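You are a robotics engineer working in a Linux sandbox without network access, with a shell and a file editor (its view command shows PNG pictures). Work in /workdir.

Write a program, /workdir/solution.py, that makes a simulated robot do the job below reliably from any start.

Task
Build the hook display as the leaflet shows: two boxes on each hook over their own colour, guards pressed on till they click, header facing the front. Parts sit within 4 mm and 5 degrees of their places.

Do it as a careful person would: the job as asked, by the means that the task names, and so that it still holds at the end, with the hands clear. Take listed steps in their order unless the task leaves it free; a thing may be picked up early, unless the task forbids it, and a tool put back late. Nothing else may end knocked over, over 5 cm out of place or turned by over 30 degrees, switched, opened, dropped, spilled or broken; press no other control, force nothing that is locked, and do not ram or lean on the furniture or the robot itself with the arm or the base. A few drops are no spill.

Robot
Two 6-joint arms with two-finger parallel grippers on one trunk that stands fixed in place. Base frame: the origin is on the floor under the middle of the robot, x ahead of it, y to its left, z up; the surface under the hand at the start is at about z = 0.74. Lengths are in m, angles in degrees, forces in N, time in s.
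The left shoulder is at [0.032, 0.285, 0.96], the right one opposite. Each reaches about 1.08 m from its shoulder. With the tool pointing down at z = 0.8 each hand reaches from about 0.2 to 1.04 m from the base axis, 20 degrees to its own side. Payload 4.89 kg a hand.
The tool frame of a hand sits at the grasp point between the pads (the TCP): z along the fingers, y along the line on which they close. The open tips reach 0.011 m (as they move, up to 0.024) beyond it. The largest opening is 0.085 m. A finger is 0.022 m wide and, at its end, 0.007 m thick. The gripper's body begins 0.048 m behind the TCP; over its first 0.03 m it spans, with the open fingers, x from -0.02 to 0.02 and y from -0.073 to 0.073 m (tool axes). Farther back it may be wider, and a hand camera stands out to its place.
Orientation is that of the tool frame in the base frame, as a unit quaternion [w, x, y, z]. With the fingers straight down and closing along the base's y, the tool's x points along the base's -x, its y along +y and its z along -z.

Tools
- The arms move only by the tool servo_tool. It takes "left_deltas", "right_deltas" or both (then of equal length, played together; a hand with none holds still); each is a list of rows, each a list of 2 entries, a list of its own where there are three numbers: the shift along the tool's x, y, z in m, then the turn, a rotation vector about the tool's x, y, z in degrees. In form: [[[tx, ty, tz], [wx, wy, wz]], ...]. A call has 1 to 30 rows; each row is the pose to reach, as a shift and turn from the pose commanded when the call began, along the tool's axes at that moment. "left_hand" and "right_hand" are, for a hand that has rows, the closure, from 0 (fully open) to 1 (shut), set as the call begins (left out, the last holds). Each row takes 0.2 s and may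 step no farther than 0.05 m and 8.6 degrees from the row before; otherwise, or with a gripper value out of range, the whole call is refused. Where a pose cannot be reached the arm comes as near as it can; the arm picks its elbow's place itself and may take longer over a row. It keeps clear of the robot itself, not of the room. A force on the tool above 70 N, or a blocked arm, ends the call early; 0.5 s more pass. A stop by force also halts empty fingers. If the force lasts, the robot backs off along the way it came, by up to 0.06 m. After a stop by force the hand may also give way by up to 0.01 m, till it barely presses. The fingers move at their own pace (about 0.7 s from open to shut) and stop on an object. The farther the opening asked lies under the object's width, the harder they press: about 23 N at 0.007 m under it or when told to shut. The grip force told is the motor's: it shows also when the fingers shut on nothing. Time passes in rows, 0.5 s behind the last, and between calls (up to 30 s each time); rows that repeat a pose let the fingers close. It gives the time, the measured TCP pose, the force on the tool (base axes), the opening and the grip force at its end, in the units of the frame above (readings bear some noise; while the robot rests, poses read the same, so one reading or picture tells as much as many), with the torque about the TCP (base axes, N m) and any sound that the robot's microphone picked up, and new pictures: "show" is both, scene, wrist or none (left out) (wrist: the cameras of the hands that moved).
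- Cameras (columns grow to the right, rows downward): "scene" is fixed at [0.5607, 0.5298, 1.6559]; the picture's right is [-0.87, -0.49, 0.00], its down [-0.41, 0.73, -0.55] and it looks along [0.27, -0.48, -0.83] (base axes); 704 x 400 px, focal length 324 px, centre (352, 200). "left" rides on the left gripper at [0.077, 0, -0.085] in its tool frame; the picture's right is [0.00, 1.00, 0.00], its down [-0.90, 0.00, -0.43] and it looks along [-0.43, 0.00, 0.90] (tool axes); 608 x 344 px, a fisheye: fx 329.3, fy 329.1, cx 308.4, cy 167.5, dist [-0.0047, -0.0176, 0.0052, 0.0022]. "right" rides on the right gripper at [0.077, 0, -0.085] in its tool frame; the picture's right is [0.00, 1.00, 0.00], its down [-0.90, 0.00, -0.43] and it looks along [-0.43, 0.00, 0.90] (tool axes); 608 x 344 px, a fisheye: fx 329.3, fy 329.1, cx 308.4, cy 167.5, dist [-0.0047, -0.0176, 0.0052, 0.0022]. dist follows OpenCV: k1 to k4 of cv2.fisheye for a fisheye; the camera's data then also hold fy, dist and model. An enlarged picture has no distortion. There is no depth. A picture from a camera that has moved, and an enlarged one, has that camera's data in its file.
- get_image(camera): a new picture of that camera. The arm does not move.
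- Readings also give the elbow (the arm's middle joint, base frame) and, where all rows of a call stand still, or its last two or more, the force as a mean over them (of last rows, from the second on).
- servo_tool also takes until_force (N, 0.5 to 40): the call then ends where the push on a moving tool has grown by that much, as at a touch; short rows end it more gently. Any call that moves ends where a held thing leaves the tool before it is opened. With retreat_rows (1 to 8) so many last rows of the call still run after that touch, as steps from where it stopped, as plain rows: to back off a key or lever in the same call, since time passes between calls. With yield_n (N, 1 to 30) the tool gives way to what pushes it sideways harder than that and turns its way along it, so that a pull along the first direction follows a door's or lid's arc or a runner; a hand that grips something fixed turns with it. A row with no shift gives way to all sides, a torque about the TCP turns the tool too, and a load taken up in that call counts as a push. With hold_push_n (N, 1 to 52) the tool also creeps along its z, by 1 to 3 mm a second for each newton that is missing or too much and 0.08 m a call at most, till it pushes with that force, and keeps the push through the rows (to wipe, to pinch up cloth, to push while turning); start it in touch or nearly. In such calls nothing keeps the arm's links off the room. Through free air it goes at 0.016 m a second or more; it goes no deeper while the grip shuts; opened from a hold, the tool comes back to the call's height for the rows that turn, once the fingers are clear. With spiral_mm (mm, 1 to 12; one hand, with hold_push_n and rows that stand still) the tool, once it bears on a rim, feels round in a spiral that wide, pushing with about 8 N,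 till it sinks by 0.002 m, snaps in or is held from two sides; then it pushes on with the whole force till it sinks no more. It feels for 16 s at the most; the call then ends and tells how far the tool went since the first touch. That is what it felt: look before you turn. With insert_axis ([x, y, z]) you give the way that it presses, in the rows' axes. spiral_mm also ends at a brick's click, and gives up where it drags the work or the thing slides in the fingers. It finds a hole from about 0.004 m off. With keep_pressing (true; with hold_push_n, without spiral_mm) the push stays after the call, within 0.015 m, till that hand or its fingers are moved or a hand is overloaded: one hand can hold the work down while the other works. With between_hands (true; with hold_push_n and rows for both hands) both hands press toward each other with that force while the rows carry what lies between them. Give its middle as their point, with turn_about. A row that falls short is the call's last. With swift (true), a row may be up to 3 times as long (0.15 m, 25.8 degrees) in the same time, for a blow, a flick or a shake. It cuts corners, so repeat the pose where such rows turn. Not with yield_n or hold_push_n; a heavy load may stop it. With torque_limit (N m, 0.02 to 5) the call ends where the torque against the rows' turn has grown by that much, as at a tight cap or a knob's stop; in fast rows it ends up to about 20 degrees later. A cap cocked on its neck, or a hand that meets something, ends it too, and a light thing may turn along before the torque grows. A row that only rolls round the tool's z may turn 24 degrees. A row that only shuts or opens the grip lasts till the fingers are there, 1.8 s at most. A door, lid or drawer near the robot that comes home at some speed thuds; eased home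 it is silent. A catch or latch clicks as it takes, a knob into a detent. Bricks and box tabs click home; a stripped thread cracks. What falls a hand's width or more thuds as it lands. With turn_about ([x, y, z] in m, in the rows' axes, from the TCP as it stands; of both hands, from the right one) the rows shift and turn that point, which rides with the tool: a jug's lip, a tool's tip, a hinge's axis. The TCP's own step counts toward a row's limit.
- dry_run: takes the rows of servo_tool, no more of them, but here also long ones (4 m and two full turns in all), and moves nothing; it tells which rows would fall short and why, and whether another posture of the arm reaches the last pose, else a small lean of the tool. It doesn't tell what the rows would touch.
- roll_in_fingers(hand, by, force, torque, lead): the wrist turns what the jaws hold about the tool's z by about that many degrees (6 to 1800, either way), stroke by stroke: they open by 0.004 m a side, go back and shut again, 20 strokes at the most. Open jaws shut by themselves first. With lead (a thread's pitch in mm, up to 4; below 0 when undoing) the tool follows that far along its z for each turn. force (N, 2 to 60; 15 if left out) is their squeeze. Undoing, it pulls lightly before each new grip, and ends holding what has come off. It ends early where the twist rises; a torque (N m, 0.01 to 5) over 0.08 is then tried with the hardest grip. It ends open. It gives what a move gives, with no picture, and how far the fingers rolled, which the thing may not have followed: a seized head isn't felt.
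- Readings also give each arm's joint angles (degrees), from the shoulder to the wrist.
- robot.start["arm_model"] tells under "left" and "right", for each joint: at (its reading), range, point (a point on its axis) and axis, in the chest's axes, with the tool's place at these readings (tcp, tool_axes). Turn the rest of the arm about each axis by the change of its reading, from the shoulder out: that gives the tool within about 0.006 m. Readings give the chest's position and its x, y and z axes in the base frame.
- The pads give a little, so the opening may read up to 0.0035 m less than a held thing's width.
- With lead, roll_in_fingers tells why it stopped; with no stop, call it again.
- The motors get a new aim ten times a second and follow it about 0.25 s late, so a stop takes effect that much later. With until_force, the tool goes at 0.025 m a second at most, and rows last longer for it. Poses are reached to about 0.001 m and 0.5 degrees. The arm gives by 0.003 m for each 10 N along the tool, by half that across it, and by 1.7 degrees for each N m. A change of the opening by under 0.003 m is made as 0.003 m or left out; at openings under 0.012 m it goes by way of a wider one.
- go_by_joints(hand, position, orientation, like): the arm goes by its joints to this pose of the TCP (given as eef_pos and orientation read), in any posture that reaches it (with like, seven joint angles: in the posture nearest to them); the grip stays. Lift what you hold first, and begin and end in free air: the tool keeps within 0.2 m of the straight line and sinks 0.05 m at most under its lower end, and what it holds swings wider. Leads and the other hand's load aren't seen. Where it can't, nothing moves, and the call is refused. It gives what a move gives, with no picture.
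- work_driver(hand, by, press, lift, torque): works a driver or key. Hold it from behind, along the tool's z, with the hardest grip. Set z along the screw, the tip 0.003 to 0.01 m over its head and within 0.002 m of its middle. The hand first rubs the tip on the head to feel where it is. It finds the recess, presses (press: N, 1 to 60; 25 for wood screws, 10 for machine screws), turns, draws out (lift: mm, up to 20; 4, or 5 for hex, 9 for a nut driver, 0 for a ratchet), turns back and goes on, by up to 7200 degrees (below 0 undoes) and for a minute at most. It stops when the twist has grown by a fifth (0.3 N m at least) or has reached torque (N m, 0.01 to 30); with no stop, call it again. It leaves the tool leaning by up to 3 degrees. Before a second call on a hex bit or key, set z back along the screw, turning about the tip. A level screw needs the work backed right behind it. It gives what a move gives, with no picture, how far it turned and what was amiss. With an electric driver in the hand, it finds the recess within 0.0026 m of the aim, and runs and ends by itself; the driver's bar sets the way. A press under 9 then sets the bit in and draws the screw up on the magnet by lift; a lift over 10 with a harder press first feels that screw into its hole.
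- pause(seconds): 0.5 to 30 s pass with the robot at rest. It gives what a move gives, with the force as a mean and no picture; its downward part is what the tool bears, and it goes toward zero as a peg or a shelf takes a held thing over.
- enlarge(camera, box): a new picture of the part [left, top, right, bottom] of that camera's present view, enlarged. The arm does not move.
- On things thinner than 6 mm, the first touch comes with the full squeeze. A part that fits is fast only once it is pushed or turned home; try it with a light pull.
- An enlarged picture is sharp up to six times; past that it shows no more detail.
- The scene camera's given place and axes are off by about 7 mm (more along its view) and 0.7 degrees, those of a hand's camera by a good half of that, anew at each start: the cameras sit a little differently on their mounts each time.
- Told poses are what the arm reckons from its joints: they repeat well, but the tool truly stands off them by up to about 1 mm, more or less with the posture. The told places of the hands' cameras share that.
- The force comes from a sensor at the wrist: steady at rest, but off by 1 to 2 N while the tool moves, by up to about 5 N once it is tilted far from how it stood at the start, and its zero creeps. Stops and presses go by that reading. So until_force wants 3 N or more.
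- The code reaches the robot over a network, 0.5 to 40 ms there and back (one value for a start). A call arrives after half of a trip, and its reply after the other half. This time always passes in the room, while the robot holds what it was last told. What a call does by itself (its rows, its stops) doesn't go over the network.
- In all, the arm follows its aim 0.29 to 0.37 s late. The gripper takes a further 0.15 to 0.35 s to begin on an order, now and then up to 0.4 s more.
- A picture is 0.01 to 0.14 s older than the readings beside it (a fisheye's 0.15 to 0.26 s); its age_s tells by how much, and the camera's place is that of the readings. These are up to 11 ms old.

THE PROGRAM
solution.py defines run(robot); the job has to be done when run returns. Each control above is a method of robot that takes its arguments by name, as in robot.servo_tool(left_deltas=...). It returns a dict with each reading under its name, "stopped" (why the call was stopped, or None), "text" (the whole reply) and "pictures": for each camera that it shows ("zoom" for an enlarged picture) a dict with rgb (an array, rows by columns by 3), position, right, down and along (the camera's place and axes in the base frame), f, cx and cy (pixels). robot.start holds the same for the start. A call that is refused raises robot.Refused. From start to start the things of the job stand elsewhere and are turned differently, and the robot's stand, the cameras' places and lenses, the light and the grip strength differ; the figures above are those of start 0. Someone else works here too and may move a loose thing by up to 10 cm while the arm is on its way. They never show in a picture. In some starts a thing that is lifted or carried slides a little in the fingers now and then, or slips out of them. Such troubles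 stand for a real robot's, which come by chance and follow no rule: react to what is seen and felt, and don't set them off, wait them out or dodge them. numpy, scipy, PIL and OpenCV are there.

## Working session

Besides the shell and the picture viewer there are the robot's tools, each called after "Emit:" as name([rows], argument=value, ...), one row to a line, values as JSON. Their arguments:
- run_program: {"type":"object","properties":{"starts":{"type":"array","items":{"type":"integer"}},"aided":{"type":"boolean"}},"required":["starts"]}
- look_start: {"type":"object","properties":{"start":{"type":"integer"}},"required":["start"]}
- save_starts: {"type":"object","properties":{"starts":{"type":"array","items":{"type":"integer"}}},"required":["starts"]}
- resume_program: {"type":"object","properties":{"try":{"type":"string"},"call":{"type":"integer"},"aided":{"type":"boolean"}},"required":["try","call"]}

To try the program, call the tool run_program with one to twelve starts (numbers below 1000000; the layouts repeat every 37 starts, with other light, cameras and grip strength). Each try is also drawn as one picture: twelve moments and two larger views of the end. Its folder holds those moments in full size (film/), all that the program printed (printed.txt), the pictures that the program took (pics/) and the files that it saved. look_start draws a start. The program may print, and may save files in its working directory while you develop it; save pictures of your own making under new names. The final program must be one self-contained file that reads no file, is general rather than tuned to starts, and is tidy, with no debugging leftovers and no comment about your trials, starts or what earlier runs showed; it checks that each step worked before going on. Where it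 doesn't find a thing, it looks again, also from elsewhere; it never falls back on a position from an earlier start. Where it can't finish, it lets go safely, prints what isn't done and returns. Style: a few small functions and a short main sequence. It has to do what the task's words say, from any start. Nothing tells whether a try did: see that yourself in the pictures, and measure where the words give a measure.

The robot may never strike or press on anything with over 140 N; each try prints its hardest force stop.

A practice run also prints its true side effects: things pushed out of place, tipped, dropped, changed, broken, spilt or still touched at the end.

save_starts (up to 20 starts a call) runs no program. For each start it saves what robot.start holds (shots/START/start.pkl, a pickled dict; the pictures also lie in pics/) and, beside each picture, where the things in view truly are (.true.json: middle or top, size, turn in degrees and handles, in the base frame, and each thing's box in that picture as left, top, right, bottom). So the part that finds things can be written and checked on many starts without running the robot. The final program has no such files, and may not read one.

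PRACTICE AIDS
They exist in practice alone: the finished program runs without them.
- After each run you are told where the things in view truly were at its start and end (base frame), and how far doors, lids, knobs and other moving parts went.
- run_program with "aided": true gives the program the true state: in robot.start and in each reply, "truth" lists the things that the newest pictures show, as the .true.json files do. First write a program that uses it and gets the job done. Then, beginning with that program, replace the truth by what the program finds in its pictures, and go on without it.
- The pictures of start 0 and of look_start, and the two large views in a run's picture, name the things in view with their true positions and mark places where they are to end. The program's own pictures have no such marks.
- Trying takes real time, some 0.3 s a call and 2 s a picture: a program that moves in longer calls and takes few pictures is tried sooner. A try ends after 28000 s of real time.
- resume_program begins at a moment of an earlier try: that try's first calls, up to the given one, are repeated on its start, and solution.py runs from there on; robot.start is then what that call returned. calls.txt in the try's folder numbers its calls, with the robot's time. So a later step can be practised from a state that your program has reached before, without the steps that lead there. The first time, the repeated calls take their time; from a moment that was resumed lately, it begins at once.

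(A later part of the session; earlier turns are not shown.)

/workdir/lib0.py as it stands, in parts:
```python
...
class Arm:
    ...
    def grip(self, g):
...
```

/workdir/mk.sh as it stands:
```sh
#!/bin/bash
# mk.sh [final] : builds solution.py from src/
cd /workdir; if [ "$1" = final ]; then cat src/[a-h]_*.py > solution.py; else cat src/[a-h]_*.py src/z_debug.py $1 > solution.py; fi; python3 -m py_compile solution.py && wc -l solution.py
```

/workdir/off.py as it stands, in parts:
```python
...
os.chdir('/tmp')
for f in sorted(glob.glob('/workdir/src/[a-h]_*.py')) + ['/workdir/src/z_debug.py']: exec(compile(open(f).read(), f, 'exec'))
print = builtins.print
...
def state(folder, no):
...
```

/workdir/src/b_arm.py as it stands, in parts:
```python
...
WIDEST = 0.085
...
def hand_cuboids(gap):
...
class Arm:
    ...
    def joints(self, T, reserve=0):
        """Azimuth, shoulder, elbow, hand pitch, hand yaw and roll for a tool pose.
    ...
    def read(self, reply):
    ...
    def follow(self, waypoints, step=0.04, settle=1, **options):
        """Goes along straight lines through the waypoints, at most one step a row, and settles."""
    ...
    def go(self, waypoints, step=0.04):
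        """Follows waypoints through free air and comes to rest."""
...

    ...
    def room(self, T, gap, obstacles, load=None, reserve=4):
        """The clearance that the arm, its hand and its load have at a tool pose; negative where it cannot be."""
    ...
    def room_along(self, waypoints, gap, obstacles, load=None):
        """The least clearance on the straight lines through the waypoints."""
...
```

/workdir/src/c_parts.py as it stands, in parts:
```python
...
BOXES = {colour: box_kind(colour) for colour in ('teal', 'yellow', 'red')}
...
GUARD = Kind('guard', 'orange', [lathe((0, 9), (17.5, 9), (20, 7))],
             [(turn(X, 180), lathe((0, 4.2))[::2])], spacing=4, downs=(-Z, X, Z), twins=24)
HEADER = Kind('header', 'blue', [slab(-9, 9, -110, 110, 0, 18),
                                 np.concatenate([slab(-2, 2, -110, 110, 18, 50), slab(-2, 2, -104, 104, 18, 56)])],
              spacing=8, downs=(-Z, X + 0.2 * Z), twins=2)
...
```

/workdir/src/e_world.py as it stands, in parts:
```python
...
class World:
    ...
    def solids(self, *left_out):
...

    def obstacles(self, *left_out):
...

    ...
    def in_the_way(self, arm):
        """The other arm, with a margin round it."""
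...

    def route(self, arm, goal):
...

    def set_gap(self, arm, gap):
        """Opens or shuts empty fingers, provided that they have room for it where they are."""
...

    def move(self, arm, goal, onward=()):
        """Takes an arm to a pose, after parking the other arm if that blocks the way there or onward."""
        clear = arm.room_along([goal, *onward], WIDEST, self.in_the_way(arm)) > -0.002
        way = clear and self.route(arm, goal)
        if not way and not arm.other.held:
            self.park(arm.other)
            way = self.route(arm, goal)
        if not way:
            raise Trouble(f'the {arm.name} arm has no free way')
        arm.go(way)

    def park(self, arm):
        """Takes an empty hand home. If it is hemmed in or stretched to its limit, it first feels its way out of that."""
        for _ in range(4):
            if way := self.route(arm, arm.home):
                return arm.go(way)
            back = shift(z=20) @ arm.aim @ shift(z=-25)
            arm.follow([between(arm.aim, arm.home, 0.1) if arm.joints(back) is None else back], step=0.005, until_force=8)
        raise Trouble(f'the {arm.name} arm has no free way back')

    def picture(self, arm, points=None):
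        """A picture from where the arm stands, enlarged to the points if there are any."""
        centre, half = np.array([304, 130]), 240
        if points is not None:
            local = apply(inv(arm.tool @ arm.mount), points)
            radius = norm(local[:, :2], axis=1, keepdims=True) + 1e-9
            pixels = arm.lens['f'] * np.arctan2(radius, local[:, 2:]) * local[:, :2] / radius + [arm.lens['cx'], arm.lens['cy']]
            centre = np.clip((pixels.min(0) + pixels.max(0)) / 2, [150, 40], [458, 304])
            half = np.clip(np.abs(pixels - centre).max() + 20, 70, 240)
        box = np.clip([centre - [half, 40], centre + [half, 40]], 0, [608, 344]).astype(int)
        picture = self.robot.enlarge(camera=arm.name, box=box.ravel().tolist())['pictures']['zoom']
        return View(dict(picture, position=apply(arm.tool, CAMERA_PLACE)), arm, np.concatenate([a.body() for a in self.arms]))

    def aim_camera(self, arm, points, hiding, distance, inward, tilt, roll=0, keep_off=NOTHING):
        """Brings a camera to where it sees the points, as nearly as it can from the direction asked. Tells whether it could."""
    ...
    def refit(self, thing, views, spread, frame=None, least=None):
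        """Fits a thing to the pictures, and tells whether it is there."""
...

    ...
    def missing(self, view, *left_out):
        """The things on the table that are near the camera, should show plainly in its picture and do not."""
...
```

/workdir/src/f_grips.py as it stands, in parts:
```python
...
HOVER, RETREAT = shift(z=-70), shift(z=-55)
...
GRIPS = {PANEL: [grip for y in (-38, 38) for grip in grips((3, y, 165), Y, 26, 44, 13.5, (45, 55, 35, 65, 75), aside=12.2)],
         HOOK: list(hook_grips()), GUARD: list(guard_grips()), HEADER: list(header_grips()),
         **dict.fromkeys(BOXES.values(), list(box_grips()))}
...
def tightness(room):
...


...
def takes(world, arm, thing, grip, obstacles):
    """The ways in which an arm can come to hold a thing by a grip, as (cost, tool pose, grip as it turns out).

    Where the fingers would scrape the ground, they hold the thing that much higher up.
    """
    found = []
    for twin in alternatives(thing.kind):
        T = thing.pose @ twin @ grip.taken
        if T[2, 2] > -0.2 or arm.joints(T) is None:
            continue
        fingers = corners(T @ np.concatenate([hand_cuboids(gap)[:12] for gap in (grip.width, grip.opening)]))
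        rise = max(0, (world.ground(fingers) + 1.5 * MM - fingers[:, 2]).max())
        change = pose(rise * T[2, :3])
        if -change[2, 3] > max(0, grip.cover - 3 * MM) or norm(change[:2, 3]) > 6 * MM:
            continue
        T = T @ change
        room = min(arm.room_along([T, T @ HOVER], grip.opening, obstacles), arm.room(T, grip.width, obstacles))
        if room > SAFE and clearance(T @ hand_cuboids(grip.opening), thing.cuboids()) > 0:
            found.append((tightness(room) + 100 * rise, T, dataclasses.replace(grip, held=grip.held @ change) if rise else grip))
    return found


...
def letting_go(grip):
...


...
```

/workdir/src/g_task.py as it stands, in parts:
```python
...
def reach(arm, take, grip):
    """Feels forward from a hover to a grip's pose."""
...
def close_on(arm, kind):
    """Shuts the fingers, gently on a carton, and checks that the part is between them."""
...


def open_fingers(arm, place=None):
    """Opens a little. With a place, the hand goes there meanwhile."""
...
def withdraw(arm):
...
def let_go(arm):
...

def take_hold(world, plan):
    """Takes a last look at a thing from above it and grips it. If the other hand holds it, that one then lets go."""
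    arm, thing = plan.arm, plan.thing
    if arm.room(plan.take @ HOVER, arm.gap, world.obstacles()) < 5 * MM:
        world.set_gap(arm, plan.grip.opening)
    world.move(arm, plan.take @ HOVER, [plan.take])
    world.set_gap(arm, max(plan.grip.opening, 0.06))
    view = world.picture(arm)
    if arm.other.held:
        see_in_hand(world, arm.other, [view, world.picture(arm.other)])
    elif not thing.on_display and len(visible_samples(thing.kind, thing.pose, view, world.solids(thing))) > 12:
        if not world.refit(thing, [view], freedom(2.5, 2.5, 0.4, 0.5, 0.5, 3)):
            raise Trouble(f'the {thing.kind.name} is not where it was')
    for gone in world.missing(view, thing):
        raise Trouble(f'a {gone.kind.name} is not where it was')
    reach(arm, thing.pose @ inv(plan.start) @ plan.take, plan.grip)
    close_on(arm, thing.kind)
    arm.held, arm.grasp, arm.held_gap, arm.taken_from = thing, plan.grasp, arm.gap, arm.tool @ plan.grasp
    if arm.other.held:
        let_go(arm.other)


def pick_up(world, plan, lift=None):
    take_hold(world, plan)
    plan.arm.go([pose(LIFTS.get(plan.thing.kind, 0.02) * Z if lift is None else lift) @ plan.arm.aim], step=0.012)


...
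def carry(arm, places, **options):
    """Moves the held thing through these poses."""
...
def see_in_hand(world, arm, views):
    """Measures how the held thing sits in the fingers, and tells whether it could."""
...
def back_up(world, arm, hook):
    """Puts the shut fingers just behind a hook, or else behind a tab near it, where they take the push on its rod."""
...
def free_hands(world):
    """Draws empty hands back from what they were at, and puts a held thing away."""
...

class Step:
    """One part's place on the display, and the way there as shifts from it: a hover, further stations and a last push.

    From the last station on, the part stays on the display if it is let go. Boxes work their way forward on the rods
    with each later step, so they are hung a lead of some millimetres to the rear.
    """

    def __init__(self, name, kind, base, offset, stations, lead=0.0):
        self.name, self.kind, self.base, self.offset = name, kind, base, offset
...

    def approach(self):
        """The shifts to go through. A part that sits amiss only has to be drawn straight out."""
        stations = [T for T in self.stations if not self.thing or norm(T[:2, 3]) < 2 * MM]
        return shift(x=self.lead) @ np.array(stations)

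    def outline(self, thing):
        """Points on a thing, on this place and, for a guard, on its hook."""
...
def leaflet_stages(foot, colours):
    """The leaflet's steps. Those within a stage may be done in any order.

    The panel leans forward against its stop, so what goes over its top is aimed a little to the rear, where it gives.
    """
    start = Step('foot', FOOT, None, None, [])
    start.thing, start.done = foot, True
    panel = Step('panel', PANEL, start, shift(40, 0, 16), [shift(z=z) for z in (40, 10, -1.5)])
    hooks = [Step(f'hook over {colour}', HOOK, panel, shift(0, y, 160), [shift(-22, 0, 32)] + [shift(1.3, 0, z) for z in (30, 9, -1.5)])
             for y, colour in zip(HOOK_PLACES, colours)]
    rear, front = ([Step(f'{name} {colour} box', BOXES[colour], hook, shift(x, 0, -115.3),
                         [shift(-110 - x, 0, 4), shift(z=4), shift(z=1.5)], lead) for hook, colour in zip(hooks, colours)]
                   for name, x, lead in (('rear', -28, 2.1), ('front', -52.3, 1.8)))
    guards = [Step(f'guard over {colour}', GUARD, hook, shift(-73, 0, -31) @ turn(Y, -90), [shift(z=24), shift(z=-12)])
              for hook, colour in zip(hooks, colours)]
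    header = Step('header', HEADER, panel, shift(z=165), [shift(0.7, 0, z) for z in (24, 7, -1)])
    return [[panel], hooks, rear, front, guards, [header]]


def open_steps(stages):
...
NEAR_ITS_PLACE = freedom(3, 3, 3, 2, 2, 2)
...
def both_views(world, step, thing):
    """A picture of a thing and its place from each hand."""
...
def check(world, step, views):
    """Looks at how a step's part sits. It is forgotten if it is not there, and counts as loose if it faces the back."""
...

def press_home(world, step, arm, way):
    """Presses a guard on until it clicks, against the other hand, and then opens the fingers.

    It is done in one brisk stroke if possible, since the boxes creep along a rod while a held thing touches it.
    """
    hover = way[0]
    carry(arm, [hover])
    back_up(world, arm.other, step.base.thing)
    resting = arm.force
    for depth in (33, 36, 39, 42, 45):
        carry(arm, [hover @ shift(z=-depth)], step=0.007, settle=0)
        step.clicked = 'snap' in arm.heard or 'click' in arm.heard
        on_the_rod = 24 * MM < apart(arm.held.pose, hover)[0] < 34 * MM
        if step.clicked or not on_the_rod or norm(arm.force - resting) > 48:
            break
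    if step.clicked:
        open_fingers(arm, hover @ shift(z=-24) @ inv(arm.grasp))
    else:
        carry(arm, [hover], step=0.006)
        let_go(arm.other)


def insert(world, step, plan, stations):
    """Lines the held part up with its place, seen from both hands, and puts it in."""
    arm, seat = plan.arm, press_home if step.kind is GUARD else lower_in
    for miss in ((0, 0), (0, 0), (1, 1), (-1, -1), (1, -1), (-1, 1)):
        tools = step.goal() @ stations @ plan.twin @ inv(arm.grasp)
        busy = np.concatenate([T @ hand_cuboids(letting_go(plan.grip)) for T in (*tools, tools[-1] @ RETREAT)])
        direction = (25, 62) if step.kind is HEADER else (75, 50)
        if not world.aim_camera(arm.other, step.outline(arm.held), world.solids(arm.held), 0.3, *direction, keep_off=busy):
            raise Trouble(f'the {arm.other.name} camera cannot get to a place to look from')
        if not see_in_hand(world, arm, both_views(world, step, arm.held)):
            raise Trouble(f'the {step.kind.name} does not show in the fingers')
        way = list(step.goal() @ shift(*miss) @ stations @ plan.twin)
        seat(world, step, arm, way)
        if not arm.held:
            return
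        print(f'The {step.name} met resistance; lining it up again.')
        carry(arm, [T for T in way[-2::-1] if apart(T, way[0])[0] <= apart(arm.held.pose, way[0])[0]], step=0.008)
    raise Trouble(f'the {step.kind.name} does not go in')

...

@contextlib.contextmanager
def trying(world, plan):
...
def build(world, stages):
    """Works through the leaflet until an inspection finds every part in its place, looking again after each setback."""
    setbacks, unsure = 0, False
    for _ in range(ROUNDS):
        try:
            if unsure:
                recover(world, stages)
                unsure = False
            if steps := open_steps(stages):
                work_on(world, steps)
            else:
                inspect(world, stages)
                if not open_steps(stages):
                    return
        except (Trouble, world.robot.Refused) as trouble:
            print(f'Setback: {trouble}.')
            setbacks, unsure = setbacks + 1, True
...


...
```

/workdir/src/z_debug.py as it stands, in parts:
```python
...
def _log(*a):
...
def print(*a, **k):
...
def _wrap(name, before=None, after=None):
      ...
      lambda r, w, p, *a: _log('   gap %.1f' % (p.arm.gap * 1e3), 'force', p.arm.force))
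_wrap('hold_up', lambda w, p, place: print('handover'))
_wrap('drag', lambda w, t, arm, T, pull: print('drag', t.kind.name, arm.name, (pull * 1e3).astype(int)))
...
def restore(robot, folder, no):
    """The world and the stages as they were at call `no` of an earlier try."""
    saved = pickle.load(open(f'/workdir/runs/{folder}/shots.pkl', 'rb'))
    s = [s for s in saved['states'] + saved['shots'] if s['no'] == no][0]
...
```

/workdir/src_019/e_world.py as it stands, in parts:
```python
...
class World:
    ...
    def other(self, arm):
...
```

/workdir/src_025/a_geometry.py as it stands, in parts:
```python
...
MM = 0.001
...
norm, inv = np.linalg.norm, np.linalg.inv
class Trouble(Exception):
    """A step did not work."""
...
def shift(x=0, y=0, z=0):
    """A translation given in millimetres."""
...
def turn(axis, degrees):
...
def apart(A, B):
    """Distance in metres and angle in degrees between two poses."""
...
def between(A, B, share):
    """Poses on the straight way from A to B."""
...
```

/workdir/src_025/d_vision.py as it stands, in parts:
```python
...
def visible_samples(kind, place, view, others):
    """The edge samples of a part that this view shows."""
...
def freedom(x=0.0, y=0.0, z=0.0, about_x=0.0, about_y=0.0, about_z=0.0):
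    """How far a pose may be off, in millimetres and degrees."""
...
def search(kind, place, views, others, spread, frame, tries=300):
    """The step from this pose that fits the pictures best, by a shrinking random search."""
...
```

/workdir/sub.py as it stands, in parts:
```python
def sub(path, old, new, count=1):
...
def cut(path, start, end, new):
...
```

```bash
cd /workdir && cp -r src src_029 && cat > ed1.py <<'E'
import sys; sys.path.insert(0,'/workdir')
from sub import sub, cut
G='src/g_task.py'
cut(G,'def take_hold(world, plan):','def pick_up(', '''def hover_over(world, plan):
    """Brings the open hand to where it starts to reach for a thing."""
    arm = plan.arm
    if arm.room(plan.take @ HOVER, arm.gap, world.obstacles()) < 5 * MM:
        world.set_gap(arm, plan.grip.opening)
    world.move(arm, plan.take @ HOVER, [plan.take])
    world.set_gap(arm, max(plan.grip.opening, 0.06))


def grab(plan):
    """Grips a thing where it has last been seen."""
    arm, thing = plan.arm, plan.thing
    reach(arm, thing.pose @ inv(plan.start) @ plan.take, plan.grip)
    close_on(arm, thing.kind)
    arm.held, arm.grasp, arm.held_gap, arm.taken_from = thing, plan.grasp, arm.gap, arm.tool @ plan.grasp


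def take_hold(world, plan):
    """Takes a last look at a thing from above it and grips it. If the other hand holds it, that one then lets go."""
    arm, thing = plan.arm, plan.thing
    hover_over(world, plan)
    view = world.picture(arm)
    if arm.other.held:
        see_in_hand(world, arm.other, [view, world.picture(arm.other)])
    elif not thing.on_display and len(visible_samples(thing.kind, thing.pose, view, world.solids(thing))) > 12:
        if not world.refit(thing, [view], freedom(2.5, 2.5, 0.4, 0.5, 0.5, 3)):
            raise Trouble(f'the {thing.kind.name} is not where it was')
    if gone := world.missing(view, thing):
        raise Trouble(f'a {gone[0].kind.name} is not where it was')
    grab(plan)
    if arm.other.held:
        let_go(arm.other)


''')
cut(G,'class Step:','    def approach(self):','''CREEP = 1.0


class Step:
    """One part's place on the display, and the way there as shifts from it: a hover, further stations and a last push.

    From the last station on, the part stays on the display if it is let go. Boxes work their way forward on the rods:
    their place is CREEP millimetres to the rear for each guard still to be pressed, and they are hung with a lead.
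    """

    def __init__(self, name, kind, base, offset, stations, lead=0.0, guards=()):
        self.name, self.kind, self.base, self.offset = name, kind, base, offset
        self.stations, self.lead, self.guards = stations, lead, guards
        self.thing, self.done, self.clicked, self.corrections = None, False, False, 0

    def goal(self):
        return self.base.thing.pose @ shift(x=CREEP * sum(not guard.clicked for guard in self.guards)) @ self.offset

''')
cut(G,"    rear, front = ([Step(f'{name} {colour} box'","    header = Step('header'",'''    guards = [Step(f'guard over {colour}', GUARD, hook, shift(-73, 0, -31) @ turn(Y, -90), [shift(z=24), shift(z=-12)])
              for hook, colour in zip(hooks, colours)]
    rear, front = ([Step(f'{name} {colour} box', BOXES[colour], hook, shift(x, 0, -115.3),
                         [shift(-110 - x, 0, 4), shift(z=4), shift(z=1.5)], lead, guards) for hook, colour in zip(hooks, colours)]
                   for name, x, lead in (('rear', -28, 1.2), ('front', -52.3, 0.8)))
''')
cut(G,'def press_home(','@contextlib.contextmanager','''def press_home(world, step, arm, way):
    """Presses a guard on until it clicks, against the other hand, and then opens the fingers.

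    It is done in one brisk stroke if possible, since the boxes creep along a rod while a held thing touches it.
    Further strokes follow only as long as the push grows.
    """
    hover = way[0]
    carry(arm, [hover])
    back_up(world, arm.other, step.base.thing)
    resting, push = arm.force, 0
    for depth in (33, 36, 39, 42, 45):
        carry(arm, [hover @ shift(z=-depth)], step=0.007, settle=0)
        step.clicked = 'snap' in arm.heard or 'click' in arm.heard
        if step.clicked:
            return open_fingers(arm, hover @ shift(z=-24) @ inv(arm.grasp))
        before, push = push, norm(arm.force - resting)
        if not before + 1.5 < push < 48:
            break
    carry(arm, [hover], step=0.006)
    raise Trouble(f'the {step.name} did not click')


def watch(world, step, plan, tools):
    """Pictures of a part and its place from both hands. The free one keeps clear of these poses of the other."""
    free, thing = plan.arm.other, plan.thing
    busy = np.concatenate([T @ hand_cuboids(letting_go(plan.grip)) for T in (*tools, tools[-1] @ RETREAT)])
    direction = (25, 62) if step.kind is HEADER else (75, 50)
    if not world.aim_camera(free, step.outline(thing), world.solids(thing), 0.3, *direction, keep_off=busy):
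        raise Trouble(f'the {free.name} camera cannot get to a place to look from')
    return both_views(world, step, thing)


def insert(world, step, plan, stations):
    """Lines the held part up with its place, seen from both hands, and puts it in."""
    arm, seat = plan.arm, press_home if step.kind is GUARD else lower_in
    for miss in ((0, 0), (0, 0), (1, 1), (-1, -1), (1, -1), (-1, 1)):
        if not see_in_hand(world, arm, watch(world, step, plan, step.goal() @ stations @ plan.twin @ inv(arm.grasp))):
            raise Trouble(f'the {step.kind.name} does not show in the fingers')
        way = list(step.goal() @ shift(*miss) @ stations @ plan.twin)
        seat(world, step, arm, way)
        if not arm.held:
            return
        print(f'The {step.name} met resistance; lining it up again.')
        carry(arm, [T for T in way[-2::-1] if apart(T, way[0])[0] <= apart(arm.held.pose, way[0])[0]], step=0.008)
    raise Trouble(f'the {step.kind.name} does not go in')


def rehang(world, step, plan, stations):
    """Moves a box along its rod. It is measured beforehand, so that it is held for as short a time as possible."""
    arm = plan.arm
    hover_over(world, plan)
    views = watch(world, step, plan, [plan.take, *step.goal() @ stations @ plan.twin @ inv(plan.grasp)])
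    world.refit(plan.thing, views, NEAR_ITS_PLACE)
    grab(plan)
    carry(arm, [shift(z=4) @ arm.taken_from, *step.goal() @ stations @ plan.twin], step=0.005)
    open_fingers(arm)


def put_in_place(world, step, plan):
    """Takes a part to its place, or sets it right there, and looks at how it sits."""
    arm, thing, stations = plan.arm, plan.thing, step.approach()
    step.corrections += step.thing is not None
    if not step.thing:
        pick_up(world, plan)
        tools = step.goal() @ stations @ plan.twin @ inv(arm.grasp)
        world.move(arm, tools[0], tools[1:])
        insert(world, step, plan, stations)
    elif step.kind in BOXES.values():
        rehang(world, step, plan, stations)
    else:
        pick_up(world, plan, step.goal()[:3, 2] * stations[-2, 2, 3])
        insert(world, step, plan, stations)
    thing.on_display, step.thing = True, thing
    if step.clicked:
        thing.pose = step.goal() @ plan.twin
    withdraw(arm)
    free_hands(world)
    check(world, step, both_views(world, step, thing))
    if not step.thing:
        raise Trouble(f'the {step.kind.name} is not in its place')


''')
sub(G,"except (Trouble, world.robot.Refused) as trouble:\n            print(f'Setback","except (Trouble, ValueError, world.robot.Refused) as trouble:\n            print(f'Setback")
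W='src/e_world.py'
cut(W,'    def move(self, arm, goal, onward=()):','    def picture(','''    def move(self, arm, goal, onward=()):
        """Takes an arm to a pose, after parking the other arm if that blocks the way there or onward."""
        if arm.joints(arm.aim) is None:
            self.edge_out(arm)
        clear = arm.room_along([goal, *onward], WIDEST, self.in_the_way(arm)) > -0.002
        way = clear and self.route(arm, goal)
        if not way and not arm.other.held:
            self.park(arm.other)
            way = self.route(arm, goal)
        if not way:
            raise Trouble(f'the {arm.name} arm has no free way')
        arm.go(way)

    def edge_out(self, arm):
        """Feels a little way out of a place where the arm is hemmed in or stretched to its limit."""
        back = shift(z=20) @ arm.aim @ shift(z=-25)
        arm.follow([between(arm.aim, arm.home, 0.1) if arm.joints(back, 4) is None else back], step=0.005, until_force=8)

    def park(self, arm):
        """Takes an empty hand home."""
        for _ in range(4):
            if way := self.route(arm, arm.home):
                return arm.go(way)
            self.edge_out(arm)
        raise Trouble(f'the {arm.name} arm has no free way back')

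''')
F='src/f_grips.py'
sub(F,"""            found.append((tightness(room) + 100 * rise, T, dataclasses""","""            stretch = max(0, 30 - np.degrees(arm.joints(T)[2])) / 6
            found.append((tightness(room) + 100 * rise + stretch, T, dataclasses""")
D='src/z_debug.py'
sub(D,"_wrap('hold_up',","_wrap('rehang', lambda w, st, p, *a: _log('REHANG', st.name, p.arm.name, 'grip', [g is p.grip for g in GRIPS[p.thing.kind]].index(True)))\n_wrap('hold_up',")
E
python3 ed1.py && ./mk.sh && cat > t1.py <<'E'
exec(open('/workdir/off.py').read())
w,st=state('029_start87',718)
a=w.arms[1]; step=st[-1][0]
tools=step.goal()@step.approach()@inv(a.grasp)
back = shift(z=20) @ a.aim @ shift(z=-25)
a.aim=between(a.aim,a.home,0.1) if a.joints(back,4) is None else back
print(np.degrees(a.joints(a.aim)), w.route(a,tools[0]) is not None)
E
python3 t1.py
```

```text
-20 [ 17.2  74.5   8.4   4.1  62.7 109.4] 78.8489329738907
-10 [ 17.2  76.9   2.1   4.1  62.7 109.4] 74.8869512593602
0 [ 17.2  77.2   0.    4.1  62.7 109.4] 73.11932605508625
10 [ 17.2  76.5   0.    4.1  62.7 109.4] 72.43908424046607
20 [ 17.2  75.8   0.    4.1  62.7 109.4] 71.7626986128288
40 [ 17.2  74.5   0.    4.1  62.7 109.4] 70.422106410133
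-20 [ 35.   79.5  19.2  -6.9 124.8  28.3] 105.56829242544131
-10 [ 35.   78.9  19.   -6.9 124.8  28.3] 104.72957351416115
0 [ 35.   78.3  18.6  -6.9 124.8  28.3] 103.83390101910904
10 [ 35.   77.9  18.1  -6.9 124.8  28.3] 102.87822583653995
20 [ 35.   77.4  17.5  -6.9 124.8  28.3] 101.85800934400547
40 [ 35.   76.8  15.9  -6.9 124.8  28.3] 99.59459696809498Traceback (most recent call last):
  File "/workdir/ed1.py", line 4, in <module>
    cut(G,'def take_hold(world, plan):','def pick_up(', '''def hover_over(world, plan):
    ~~~^^^^^^^^^^^^^^^^^^^^^^^^^^^^^^^^^^^^^^^^^^^^^^^^^^^^^^^^^^^^^^^^^^^^^^^^^^^^^^^^
        """Brings the open hand to where it starts to reach for a thing."""
        ^^^^^^^^^^^^^^^^^^^^^^^^^^^^^^^^^^^^^^^^^^^^^^^^^^^^^^^^^^^^^^^^^^^
    ...<31 lines>...
    
    
    ''')
    ^^^^
  File "/workdir/sub.py", line 4, in cut
    path='/workdir/src/'+path; s=open(path).read(); a=s.index(start); b=s.index(end,a) if end else len(s); open(path,'w').write(s[:a]+new+s[b:])
                                 ~~~~^^^^^^
FileNotFoundError: [Errno 2] No such file or directory: '/workdir/src/src/g_task.py'
```

```bash
cd /workdir && sed -i "s#='src/#='#" ed1.py && python3 ed1.py && ./mk.sh && cat > t1.py <<'E'
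exec(open('/workdir/off.py').read())
w,st=state('029_start87',718)
a=w.arms[1]; step=st[-1][0]
tools=step.goal()@step.approach()@inv(a.grasp)
back = shift(z=20) @ a.aim @ shift(z=-25)
a.aim=between(a.aim,a.home,0.1) if a.joints(back,4) is None else back
print(np.degrees(a.joints(a.aim)), w.route(a,tools[0]) is not None)
E
python3 t1.py
```

```text
1988 solution.py
[15.5 59.2 32.   6.7 65.5 97.6] True
```

Emit:
run_program(starts=[56,92,93,112,115,120], aided=true)

```text
start 56: the program ran to its end; ended at 691 s after 364 calls; force stops 0; side effects: none; picture: runs/030_start56/film.png
truly, at the start (base frame, m): peg panel middle [0.984, -0.348, 0.835], turned -70.0 degrees; header sign middle [0.974, -0.034, 0.768], turned 73.0 degrees; display hook middle [0.787, -0.285, 0.779], turned -102.0 degrees; lens wipes box middle [0.659, 0.186, 0.787], turned -64.0 degrees; lens wipes box middle [0.907, 0.183, 0.787], turned -144.0 degrees; display hook middle [0.777, -0.334, 0.779], turned -102.0 degrees; shoe wipes box middle [0.743, 0.201, 0.787], turned -61.0 degrees; shoe wipes box middle [0.821, 0.117, 0.787], turned 72.0 degrees; display hook middle [0.766, -0.383, 0.779], turned -102.0 degrees; stain wipes box middle [0.63, 0.009, 0.787], turned -100.0 degrees; stain wipes box middle [0.727, 0.113, 0.787], turned -1.0 degrees; tip guard middle [0.682, -0.301, 0.75], turned -113.0 degrees; tip guard middle [0.625, -0.27, 0.75], turned -73.0 degrees; tip guard middle [0.675, -0.456, 0.75], turned -165.0 degrees; hook rest middle [0.804, -0.34, 0.768], turned -102.0 degrees; display foot middle [0.795, -0.1, 0.763], turned -90.0 degrees
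truly, at the end (base frame, m): peg panel middle [0.834, -0.1, 0.845], turned -90.0 degrees; header sign middle [0.833, -0.099, 0.949], turned -90.0 degrees; display hook middle [0.795, -0.023, 0.895], turned -90.0 degrees; lens wipes box middle [0.806, -0.023, 0.847], turned -90.0 degrees; lens wipes box middle [0.782, -0.023, 0.847], turned -90.0 degrees; display hook middle [0.795, -0.099, 0.895], turned -90.0 degrees; shoe wipes box middle [0.783, -0.099, 0.847], turned 90.0 degrees; shoe wipes box middle [0.807, -0.099, 0.847], turned 90.0 degrees; display hook middle [0.795, -0.176, 0.895], turned -90.0 degrees; stain wipes box middle [0.808, -0.176, 0.847], turned -90.0 degrees; stain wipes box middle [0.785, -0.175, 0.847], turned 90.0 degrees; tip guard middle [0.751, -0.099, 0.883], turned -90.0 degrees; tip guard middle [0.751, -0.023, 0.883], turned -91.0 degrees; tip guard middle [0.751, -0.176, 0.883], turned -89.0 degrees; night pad pack middle [0.6, 0.812, 1.117], turned 1.0 degrees
TRUE panel 1.1; hook 2.1; box -1 -0 1 -1 -0 2 2.2; guard 2.4; header 2.2
319 set down header | 361 The display is built. ...  | real 1162 s

start 92: the program ran to its end; ended at 885 s after 442 calls; force stops 0; side effects: none; picture: runs/030_start92/film.png
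truly, at the start (base frame, m): peg panel middle [0.959, -0.369, 0.835], turned -94.0 degrees; header sign middle [0.961, 0.005, 0.768], turned -73.0 degrees; display hook middle [0.819, -0.341, 0.779], turned -103.0 degrees; lens wipes box middle [0.769, 0.229, 0.787], turned -82.0 degrees; lens wipes box middle [0.784, 0.336, 0.787], turned -129.0 degrees; display hook middle [0.808, -0.39, 0.779], turned -103.0 degrees; shoe wipes box middle [0.713, 0.172, 0.787], turned -142.0 degrees; shoe wipes box middle [0.829, 0.091, 0.787], turned -113.0 degrees; display hook middle [0.796, -0.439, 0.779], turned -103.0 degrees; stain wipes box middle [0.742, 0.087, 0.787], turned -76.0 degrees; stain wipes box middle [0.847, 0.233, 0.787], turned -114.0 degrees; tip guard middle [0.704, -0.317, 0.75], turned 76.0 degrees; tip guard middle [0.729, -0.278, 0.75], turned -113.0 degrees; tip guard middle [0.648, -0.396, 0.75], turned -86.0 degrees; hook rest middle [0.835, -0.396, 0.768], turned -103.0 degrees; panel holder middle [0.959, -0.369, 0.753], turned -94.0 degrees
truly, at the end (base frame, m): peg panel middle [0.834, -0.1, 0.845], turned -90.0 degrees; header sign middle [0.834, -0.1, 0.949], turned -90.0 degrees; display hook middle [0.795, -0.024, 0.895], turned -90.0 degrees; lens wipes box middle [0.786, -0.024, 0.847], turned -90.0 degrees; lens wipes box middle [0.809, -0.024, 0.847], turned -90.0 degrees; display hook middle [0.795, -0.1, 0.895], turned -90.0 degrees; shoe wipes box middle [0.784, -0.1, 0.847], turned -90.0 degrees; shoe wipes box middle [0.808, -0.1, 0.847], turned -90.0 degrees; display hook middle [0.795, -0.176, 0.895], turned -90.0 degrees; stain wipes box middle [0.807, -0.176, 0.847], turned 90.0 degrees; stain wipes box middle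 [0.783, -0.176, 0.847], turned -90.0 degrees; tip guard middle [0.751, -0.1, 0.883], turned 90.0 degrees; tip guard middle [0.751, -0.024, 0.883], turned -90.0 degrees; tip guard middle [0.751, -0.176, 0.883], turned -91.0 degrees; night pad pack middle [0.6, 0.812, 1.117], turned 1.0 degrees
TRUE panel 1.1; hook 1.8; box 2 1 -0 3 1 -0 3.0; guard 2.2; header 1.0
44 !panel slipped. | 210 !red box slipped. | 439 The display is built. ...  | real 1416 s

start 93: the program ran to its end; ended at 876 s after 437 calls; force stops 0; side effects: none; picture: runs/030_start93/film.png
truly, at the start (base frame, m): peg panel middle [0.984, -0.348, 0.835], turned -70.0 degrees; header sign middle [0.974, -0.034, 0.768], turned 73.0 degrees; display hook middle [0.787, -0.285, 0.779], turned -102.0 degrees; lens wipes box middle [0.659, 0.186, 0.787], turned -64.0 degrees; lens wipes box middle [0.907, 0.183, 0.787], turned -144.0 degrees; display hook middle [0.777, -0.334, 0.779], turned -102.0 degrees; shoe wipes box middle [0.743, 0.201, 0.787], turned -61.0 degrees; shoe wipes box middle [0.821, 0.117, 0.787], turned 72.0 degrees; display hook middle [0.766, -0.383, 0.779], turned -102.0 degrees; stain wipes box middle [0.63, 0.009, 0.787], turned -100.0 degrees; stain wipes box middle [0.727, 0.113, 0.787], turned -1.0 degrees; tip guard middle [0.682, -0.301, 0.75], turned -113.0 degrees; tip guard middle [0.625, -0.27, 0.75], turned -73.0 degrees; tip guard middle [0.675, -0.456, 0.75], turned -165.0 degrees; hook rest middle [0.804, -0.34, 0.768], turned -102.0 degrees; display foot middle [0.795, -0.1, 0.763], turned -90.0 degrees
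truly, at the end (base frame, m): peg panel middle [0.834, -0.1, 0.845], turned -90.0 degrees; header sign middle [0.833, -0.099, 0.949], turned -90.0 degrees; display hook middle [0.795, -0.023, 0.895], turned -90.0 degrees; lens wipes box middle [0.786, -0.023, 0.847], turned -90.0 degrees; lens wipes box middle [0.808, -0.023, 0.847], turned -90.0 degrees; display hook middle [0.795, -0.099, 0.895], turned -90.0 degrees; shoe wipes box middle [0.783, -0.099, 0.847], turned -90.0 degrees; shoe wipes box middle [0.81, -0.099, 0.847], turned 90.0 degrees; display hook middle [0.795, -0.175, 0.895], turned -90.0 degrees; stain wipes box middle [0.805, -0.175, 0.847], turned -90.0 degrees; stain wipes box middle [0.781, -0.175, 0.847], turned -90.0 degrees; tip guard middle [0.751, -0.099, 0.883], turned -90.0 degrees; tip guard middle [0.751, -0.023, 0.883], turned -91.0 degrees; tip guard middle [0.751, -0.175, 0.883], turned -88.0 degrees
TRUE panel 1.1; hook 2.1; box 1 3 -2 3 -0 -2 3.2; guard 2.4; header 2.2
122 !teal box slipped. | 365 set down header | 403 amiss front yellow box [ 4.5 -0.2 -0.2] 0.1 | 434 The display is built. ...  | real 1371 s

start 112: the program ran to its end; ended at 659 s after 342 calls; force stops 0; side effects: none; picture: runs/030_start112/film.png
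truly, at the start (base frame, m): peg panel middle [1.012, -0.428, 0.835], turned -103.0 degrees; header sign middle [1.042, 0.027, 0.768], turned -66.0 degrees; display hook middle [0.878, -0.357, 0.779], turned -90.0 degrees; lens wipes box middle [0.726, 0.152, 0.787], turned -90.0 degrees; lens wipes box middle [0.797, 0.193, 0.787], turned -78.0 degrees; display hook middle [0.878, -0.407, 0.779], turned -90.0 degrees; shoe wipes box middle [0.875, 0.315, 0.787], turned -94.0 degrees; shoe wipes box middle [0.904, 0.082, 0.787], turned -118.0 degrees; display hook middle [0.878, -0.457, 0.779], turned -90.0 degrees; stain wipes box middle [0.74, 0.079, 0.787], turned -101.0 degrees; stain wipes box middle [0.945, 0.191, 0.787], turned -119.0 degrees; tip guard middle [0.685, -0.274, 0.75], turned -61.0 degrees; tip guard middle [0.731, -0.288, 0.75], turned 106.0 degrees; tip guard middle [0.784, -0.332, 0.75], turned -80.0 degrees
truly, at the end (base frame, m): peg panel middle [0.884, -0.1, 0.845], turned -90.0 degrees; header sign middle [0.883, -0.1, 0.949], turned -90.0 degrees; display hook middle [0.845, -0.024, 0.895], turned -90.0 degrees; lens wipes box middle [0.837, -0.024, 0.847], turned -90.0 degrees; lens wipes box middle [0.859, -0.024, 0.847], turned -90.0 degrees; display hook middle [0.845, -0.1, 0.895], turned -90.0 degrees; shoe wipes box middle [0.832, -0.1, 0.847], turned -90.0 degrees; shoe wipes box middle [0.859, -0.1, 0.847], turned -90.0 degrees; display hook middle [0.845, -0.176, 0.895], turned -90.0 degrees; stain wipes box middle [0.832, -0.176, 0.847], turned -90.0 degrees; stain wipes box middle [0.858, -0.176, 0.847], turned -90.0 degrees; tip guard middle [0.801, -0.024, 0.883], turned -92.0 degrees; tip guard middle [0.801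, -0.1, 0.883], turned 89.0 degrees; tip guard middle [0.801, -0.176, 0.883], turned -91.0 degrees; night pad pack middle [0.65, 0.812, 1.117], turned 1.0 degrees
TRUE panel 1.1; hook 1.8; box 2 2 1 4 -1 -1 4.0; guard 2.2; header 2.0
339 The display is built. ...  | real 1073 s

start 115: the program ran to its end; ended at 758 s after 391 calls; force stops 0; side effects: none; picture: runs/030_start115/film.png
truly, at the start (base frame, m): peg panel middle [1.052, -0.441, 0.835], turned -93.0 degrees; header sign middle [1.059, 0.107, 0.768], turned -101.0 degrees; display hook middle [0.923, -0.28, 0.779], turned -89.0 degrees; lens wipes box middle [0.839, 0.209, 0.787], turned 11.0 degrees; lens wipes box middle [0.943, 0.293, 0.787], turned -64.0 degrees; display hook middle [0.923, -0.33, 0.779], turned -89.0 degrees; shoe wipes box middle [0.833, 0.292, 0.787], turned -91.0 degrees; shoe wipes box middle [0.96, 0.12, 0.787], turned -104.0 degrees; display hook middle [0.924, -0.38, 0.779], turned -89.0 degrees; stain wipes box middle [0.814, 0.081, 0.787], turned -88.0 degrees; stain wipes box middle [0.931, 0.198, 0.787], turned -100.0 degrees; tip guard middle [0.751, -0.219, 0.75], turned -87.0 degrees; tip guard middle [0.819, -0.34, 0.75], turned -110.0 degrees; tip guard middle [0.742, -0.413, 0.75], turned 69.0 degrees; hook rest middle [0.951, -0.329, 0.768], turned -89.0 degrees
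truly, at the end (base frame, m): peg panel middle [0.934, -0.1, 0.845], turned -90.0 degrees; header sign middle [0.933, -0.1, 0.949], turned -90.0 degrees; display hook middle [0.895, -0.025, 0.895], turned -90.0 degrees; lens wipes box middle [0.909, -0.025, 0.847], turned -90.0 degrees; lens wipes box middle [0.885, -0.025, 0.847], turned -90.0 degrees; display hook middle [0.895, -0.101, 0.895], turned -90.0 degrees; shoe wipes box middle [0.91, -0.101, 0.847], turned -90.0 degrees; shoe wipes box middle [0.884, -0.101, 0.847], turned -90.0 degrees; display hook middle [0.895, -0.177, 0.895], turned -90.0 degrees; stain wipes box middle [0.906, -0.177, 0.847], turned -90.0 degrees; stain wipes box middle [0.882, -0.177, 0.847], turned -90.0 degrees; tip guard middle [0.851, -0.025, 0.883], turned -90.0 degrees; tip guard middle [0.851, -0.101, 0.883], turned -90.0 degrees; tip guard middle [0.851, -0.177, 0.883], turned 90.0 degrees
TRUE panel 1.1; hook 2.1; box 2 3 -1 2 1 -1 2.7; guard 2.4; header 2.0
319 set down header | 357 amiss front yellow box [ 3.4 -0.1  0.5] 0.8 | 388 The display is built. ...  | real 1185 s

start 120: the program ran to its end; ended at 654 s after 357 calls; force stops 0; side effects: none; picture: runs/030_start120/film.png
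truly, at the start (base frame, m): peg panel middle [1.061, -0.301, 0.835], turned -108.0 degrees; header sign middle [1.018, 0.123, 0.768], turned -133.0 degrees; display hook middle [0.906, -0.308, 0.779], turned -106.0 degrees; lens wipes box middle [0.701, 0.185, 0.787], turned -114.0 degrees; lens wipes box middle [0.804, 0.246, 0.787], turned -52.0 degrees; display hook middle [0.892, -0.356, 0.779], turned -106.0 degrees; shoe wipes box middle [0.685, 0.31, 0.787], turned -88.0 degrees; shoe wipes box middle [0.887, 0.124, 0.787], turned -146.0 degrees; display hook middle [0.879, -0.405, 0.779], turned -106.0 degrees; stain wipes box middle [0.722, 0.078, 0.787], turned -98.0 degrees; stain wipes box middle [0.886, 0.211, 0.787], turned -126.0 degrees; tip guard middle [0.853, -0.21, 0.75], turned -84.0 degrees; tip guard middle [0.744, -0.227, 0.75], turned -116.0 degrees; tip guard middle [0.815, -0.333, 0.75], turned 177.0 degrees
truly, at the end (base frame, m): peg panel middle [0.884, -0.05, 0.845], turned -90.0 degrees; header sign middle [0.883, -0.05, 0.949], turned -90.0 degrees; display hook middle [0.845, 0.027, 0.895], turned -90.0 degrees; lens wipes box middle [0.857, 0.027, 0.847], turned -90.0 degrees; lens wipes box middle [0.833, 0.027, 0.847], turned -90.0 degrees; display hook middle [0.845, -0.049, 0.895], turned -90.0 degrees; shoe wipes box middle [0.859, -0.049, 0.847], turned -90.0 degrees; shoe wipes box middle [0.837, -0.049, 0.847], turned -90.0 degrees; display hook middle [0.845, -0.125, 0.895], turned -90.0 degrees; stain wipes box middle [0.855, -0.125, 0.847], turned -90.0 degrees; stain wipes box middle [0.833, -0.125, 0.847], turned -90.0 degrees; tip guard middle [0.801, 0.027, 0.883], turned -90.0 degrees; tip guard middle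 [0.801, -0.049, 0.883], turned -89.0 degrees; tip guard middle [0.801, -0.125, 0.883], turned -86.0 degrees
TRUE panel 1.1; hook 2.1; box -0 2 -2 -0 4 -0 4.1; guard 2.4; header 2.0
313 set down header | 354 The display is built. ...  | real 1084 s
```

```bash
cd /workdir && cat > t2.py <<'E'
import re,sys,glob
for f in sys.argv[1:]:
    L=open(f'/workdir/runs/{f}/log.txt').read().split('\n'); rec={}; order=[]; E=None
    for l in L:
        if 'refit' in l and ' E [' in l: E=float(re.search(r' E \[ *([-0-9.]+)',l).group(1))
        m=re.search(r'CHECK (rear|front) (\w+) box \[ *([-0-9.]+)',l)
        if m: rec.setdefault(m.group(2)+' '+m.group(1),[]).append((float(m.group(3)),E))
        m=re.search(r'CHECK guard over (\w+)',l)
        if m and m.group(1) not in order: order.append(m.group(1))
    print(f,order)
    for c in order:
        print('   ',c,' | '.join(k.split()[1]+' '+' '.join('%.1f(%.1f)'%v for v in rec[k]) for k in rec if k.startswith(c)))
E
python3 t2.py 030_start56 030_start92 030_start93 030_start112 030_start115 030_start120; tail -32 runs/030_start112/log.txt | cut -c1-150
```

```text
030_start56 ['teal', 'yellow', 'red']
    teal rear 1.2(-0.2) -1.9(-1.1) | front 0.6(-0.5) -1.1(-0.7)
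    yellow rear 2.0(-0.1) -1.7(-1.7) | front 1.2(-0.3) -0.2(-0.5)
    red rear 0.9(0.0) -0.0(-1.4) | front -0.0(-0.6) 2.3(-0.4)
030_start92 ['teal', 'yellow', 'red']
    teal rear 0.5(0.3) -0.9(-0.0) 1.5(-0.1) | front 1.0(1.1) 2.6(-0.2)
    yellow rear 1.5(-0.2) 1.2(0.1) -0.5(-1.0) | front 0.8(0.7) 0.9(0.1)
    red rear 0.2(-0.5) -0.3(0.2) | front -0.4(0.6) 0.1(0.3)
030_start93 ['teal', 'yellow', 'red']
    teal rear 1.2(1.1) 0.9(0.5) 0.8(0.7) | front 0.7(1.0) 2.6(-0.0) 2.4(-0.0)
    yellow rear 0.3(1.1) 2.3(-0.1) 2.1(-0.2) | front 1.9(0.8) 4.5(0.8) 0.2(0.4) -0.3(0.2)
    red rear 0.6(-0.1) -0.4(0.5) -2.6(0.5) | front -0.3(0.3) -0.4(0.3) -2.5(0.3)
030_start112 ['teal', 'yellow', 'red']
    teal rear 1.0(-0.2) 0.8(0.0) | front 0.9(0.5) 3.1(0.0)
    yellow rear 1.3(0.6) -0.1(-0.7) | front 0.1(-0.3) -1.5(0.5)
    red rear 1.1(0.2) 0.2(-0.2) | front 0.1(0.5) -0.7(0.6)
030_start115 ['teal', 'yellow', 'red']
    teal rear 0.8(0.8) 1.7(0.1) 1.7(0.0) | front 1.3(0.4) 1.6(-0.3) 1.6(-0.4)
    yellow rear -0.1(0.0) 1.5(-0.7) 1.4(-0.8) | front 1.2(0.4) 3.4(-0.1) 0.4(0.1) 0.3(-0.2)
    red rear 0.5(0.0) -1.9(-0.3) -2.1(-0.3) | front -0.8(0.3) -1.5(-0.2) -1.8(-0.3)
030_start120 ['teal', 'yellow', 'red']
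    teal rear 0.9(0.1) -0.2(0.1) | front 0.4(0.3) -0.0(-0.0)
    yellow rear 0.8(0.0) -0.3(-1.8) | front 0.8(-0.1) 3.0(-0.8)
    red rear 0.5(-0.2) -2.9(-0.7) | front -0.3(0.1) -0.5(-0.5)
313 604s    gap 4.0 force [0.1 0.7 0.7]
318 613s    refit panel [317, 318] q 0.85 ok [-0.5 -1.1 -0. ] [ 0.  -0.1 -0.3] E [-0.4 -1.   1.1] tilt 1
318 613s    refit header [317, 318] q 0.87 ok [-0.5 -0.3  0.5] [ 0.  -0.1  0.1] E [-0.1 -1.3  0.3] tilt 1
320 617s    open left [ 883.2 -100.8  921.8] [1.  0.5 3.9]
324 620s    refit panel [323, 324] q 0.91 ok [0.1 0.3 0. ] [ 0.   0.1 -0.3] E [-0.2 -0.8  1.1] tilt 1
324 620s    refit header [323, 324] q 0.84 ok [ 0.3 -0.2 -0.9] [0.2 0.2 0.4] E [ 0.1 -0.7 -0.1] tilt 1
324 620s print evidence 0.077
324 620s CHECK header [ 0.9 -0.  -0.7] 0.3 deg done
324 620s INSPECT
335 647s    refit panel [327, 329, 333, 335] q 0.84 ok [0.9 0.4 0. ] [-0.   0.1  0.2] E [ 0.6 -0.3  1.1] tilt 1
335 647s    refit header [327, 329, 333, 335] q 0.89 ok [-0.9  0.2  0.5] [-0.2 -0.4 -0.4] E [ 0.2 -0.2  0.4] tilt 1
335 647s print evidence 0.169
335 647s CHECK header [ 0.1  0.2 -0.2] 0.4 deg done
335 647s    refit guard [327, 329, 333, 335] q 0.95 ok [ 0.2 -0.5 -0.1] [-0.1  0.4  0.4] E [0.5 0.2 0.1] tilt 92
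335 647s CHECK guard over red [ 0.7 -0.2 -0. ] 0.6 deg done
335 647s    refit guard [327, 329, 333, 335] q 0.97 ok [-0.  -0.1  0.6] [0.1 0.1 0.3] E [ 0.8 -0.3 -0.1] tilt 92
335 647s CHECK guard over yellow [ 0.8 -0.3  0.2] 0.3 deg done
335 647s    refit guard [327, 329, 333, 335] q 0.97 ok [-0.3 -0.2 -0.4] [-0.1  0.  -0.6] E [ 1.  -0.  -0.3] tilt 92
335 647s CHECK guard over teal [0.4 0.1 0.2] 0.2 deg done
335 647s    refit red box [327, 329, 333, 335] q 0.83 ok [-3.9 -0.5  0.5] [-0.2 -0.1  0. ] E [ 0.6  0.  -0.2] tilt 2
335 647s CHECK front red box [-0.7 -0.2  0.7] 0.3 deg done
335 647s    refit yellow box [327, 329, 333, 335] q 0.82 ok [-4.6 -0.3 -0.1] [-0.   0.   0.3] E [ 0.5 -0.4 -0.3] tilt 2
335 647s CHECK front yellow box [-1.5 -0.3  0.8] 0.5 deg done
335 647s    refit teal box [327, 329, 333, 335] q 0.83 ok [-0.8  0.3  0.1] [0.8 0.9 0.3] E [ 0.  -0.4 -0.2] tilt 1
335 647s CHECK front teal box [ 3.1 -0.2  0.7] 1.0 deg done
335 647s    refit red box [327, 329, 333, 335] q 0.80 ok [-4.  -0.1  0.3] [0.1 0.6 0. ] E [-0.2 -0.1  0.6] tilt 2
335 647s CHECK rear red box [ 0.2 -0.2  0.7] 0.6 deg done
335 647s    refit yellow box [327, 329, 333, 335] q 0.77 ok [-4.4  0.1  0.2] [ 0.1  1.9 -0.4] E [-0.7 -0.3  0.1] tilt 2
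335 647s CHECK rear yellow box [-0.1 -0.1  0.3] 2.0 deg done
335 647s    refit teal box [327, 329, 333, 335] q 0.80 ok [-3.2 -0.1  0.6] [-0.   1.4  0.3] E [ 0.  -0.5  0.6] tilt 1
335 647s CHECK rear teal box [ 0.8 -0.1  0.9] 1.0 deg done
339 659s >>> The display is built.
```

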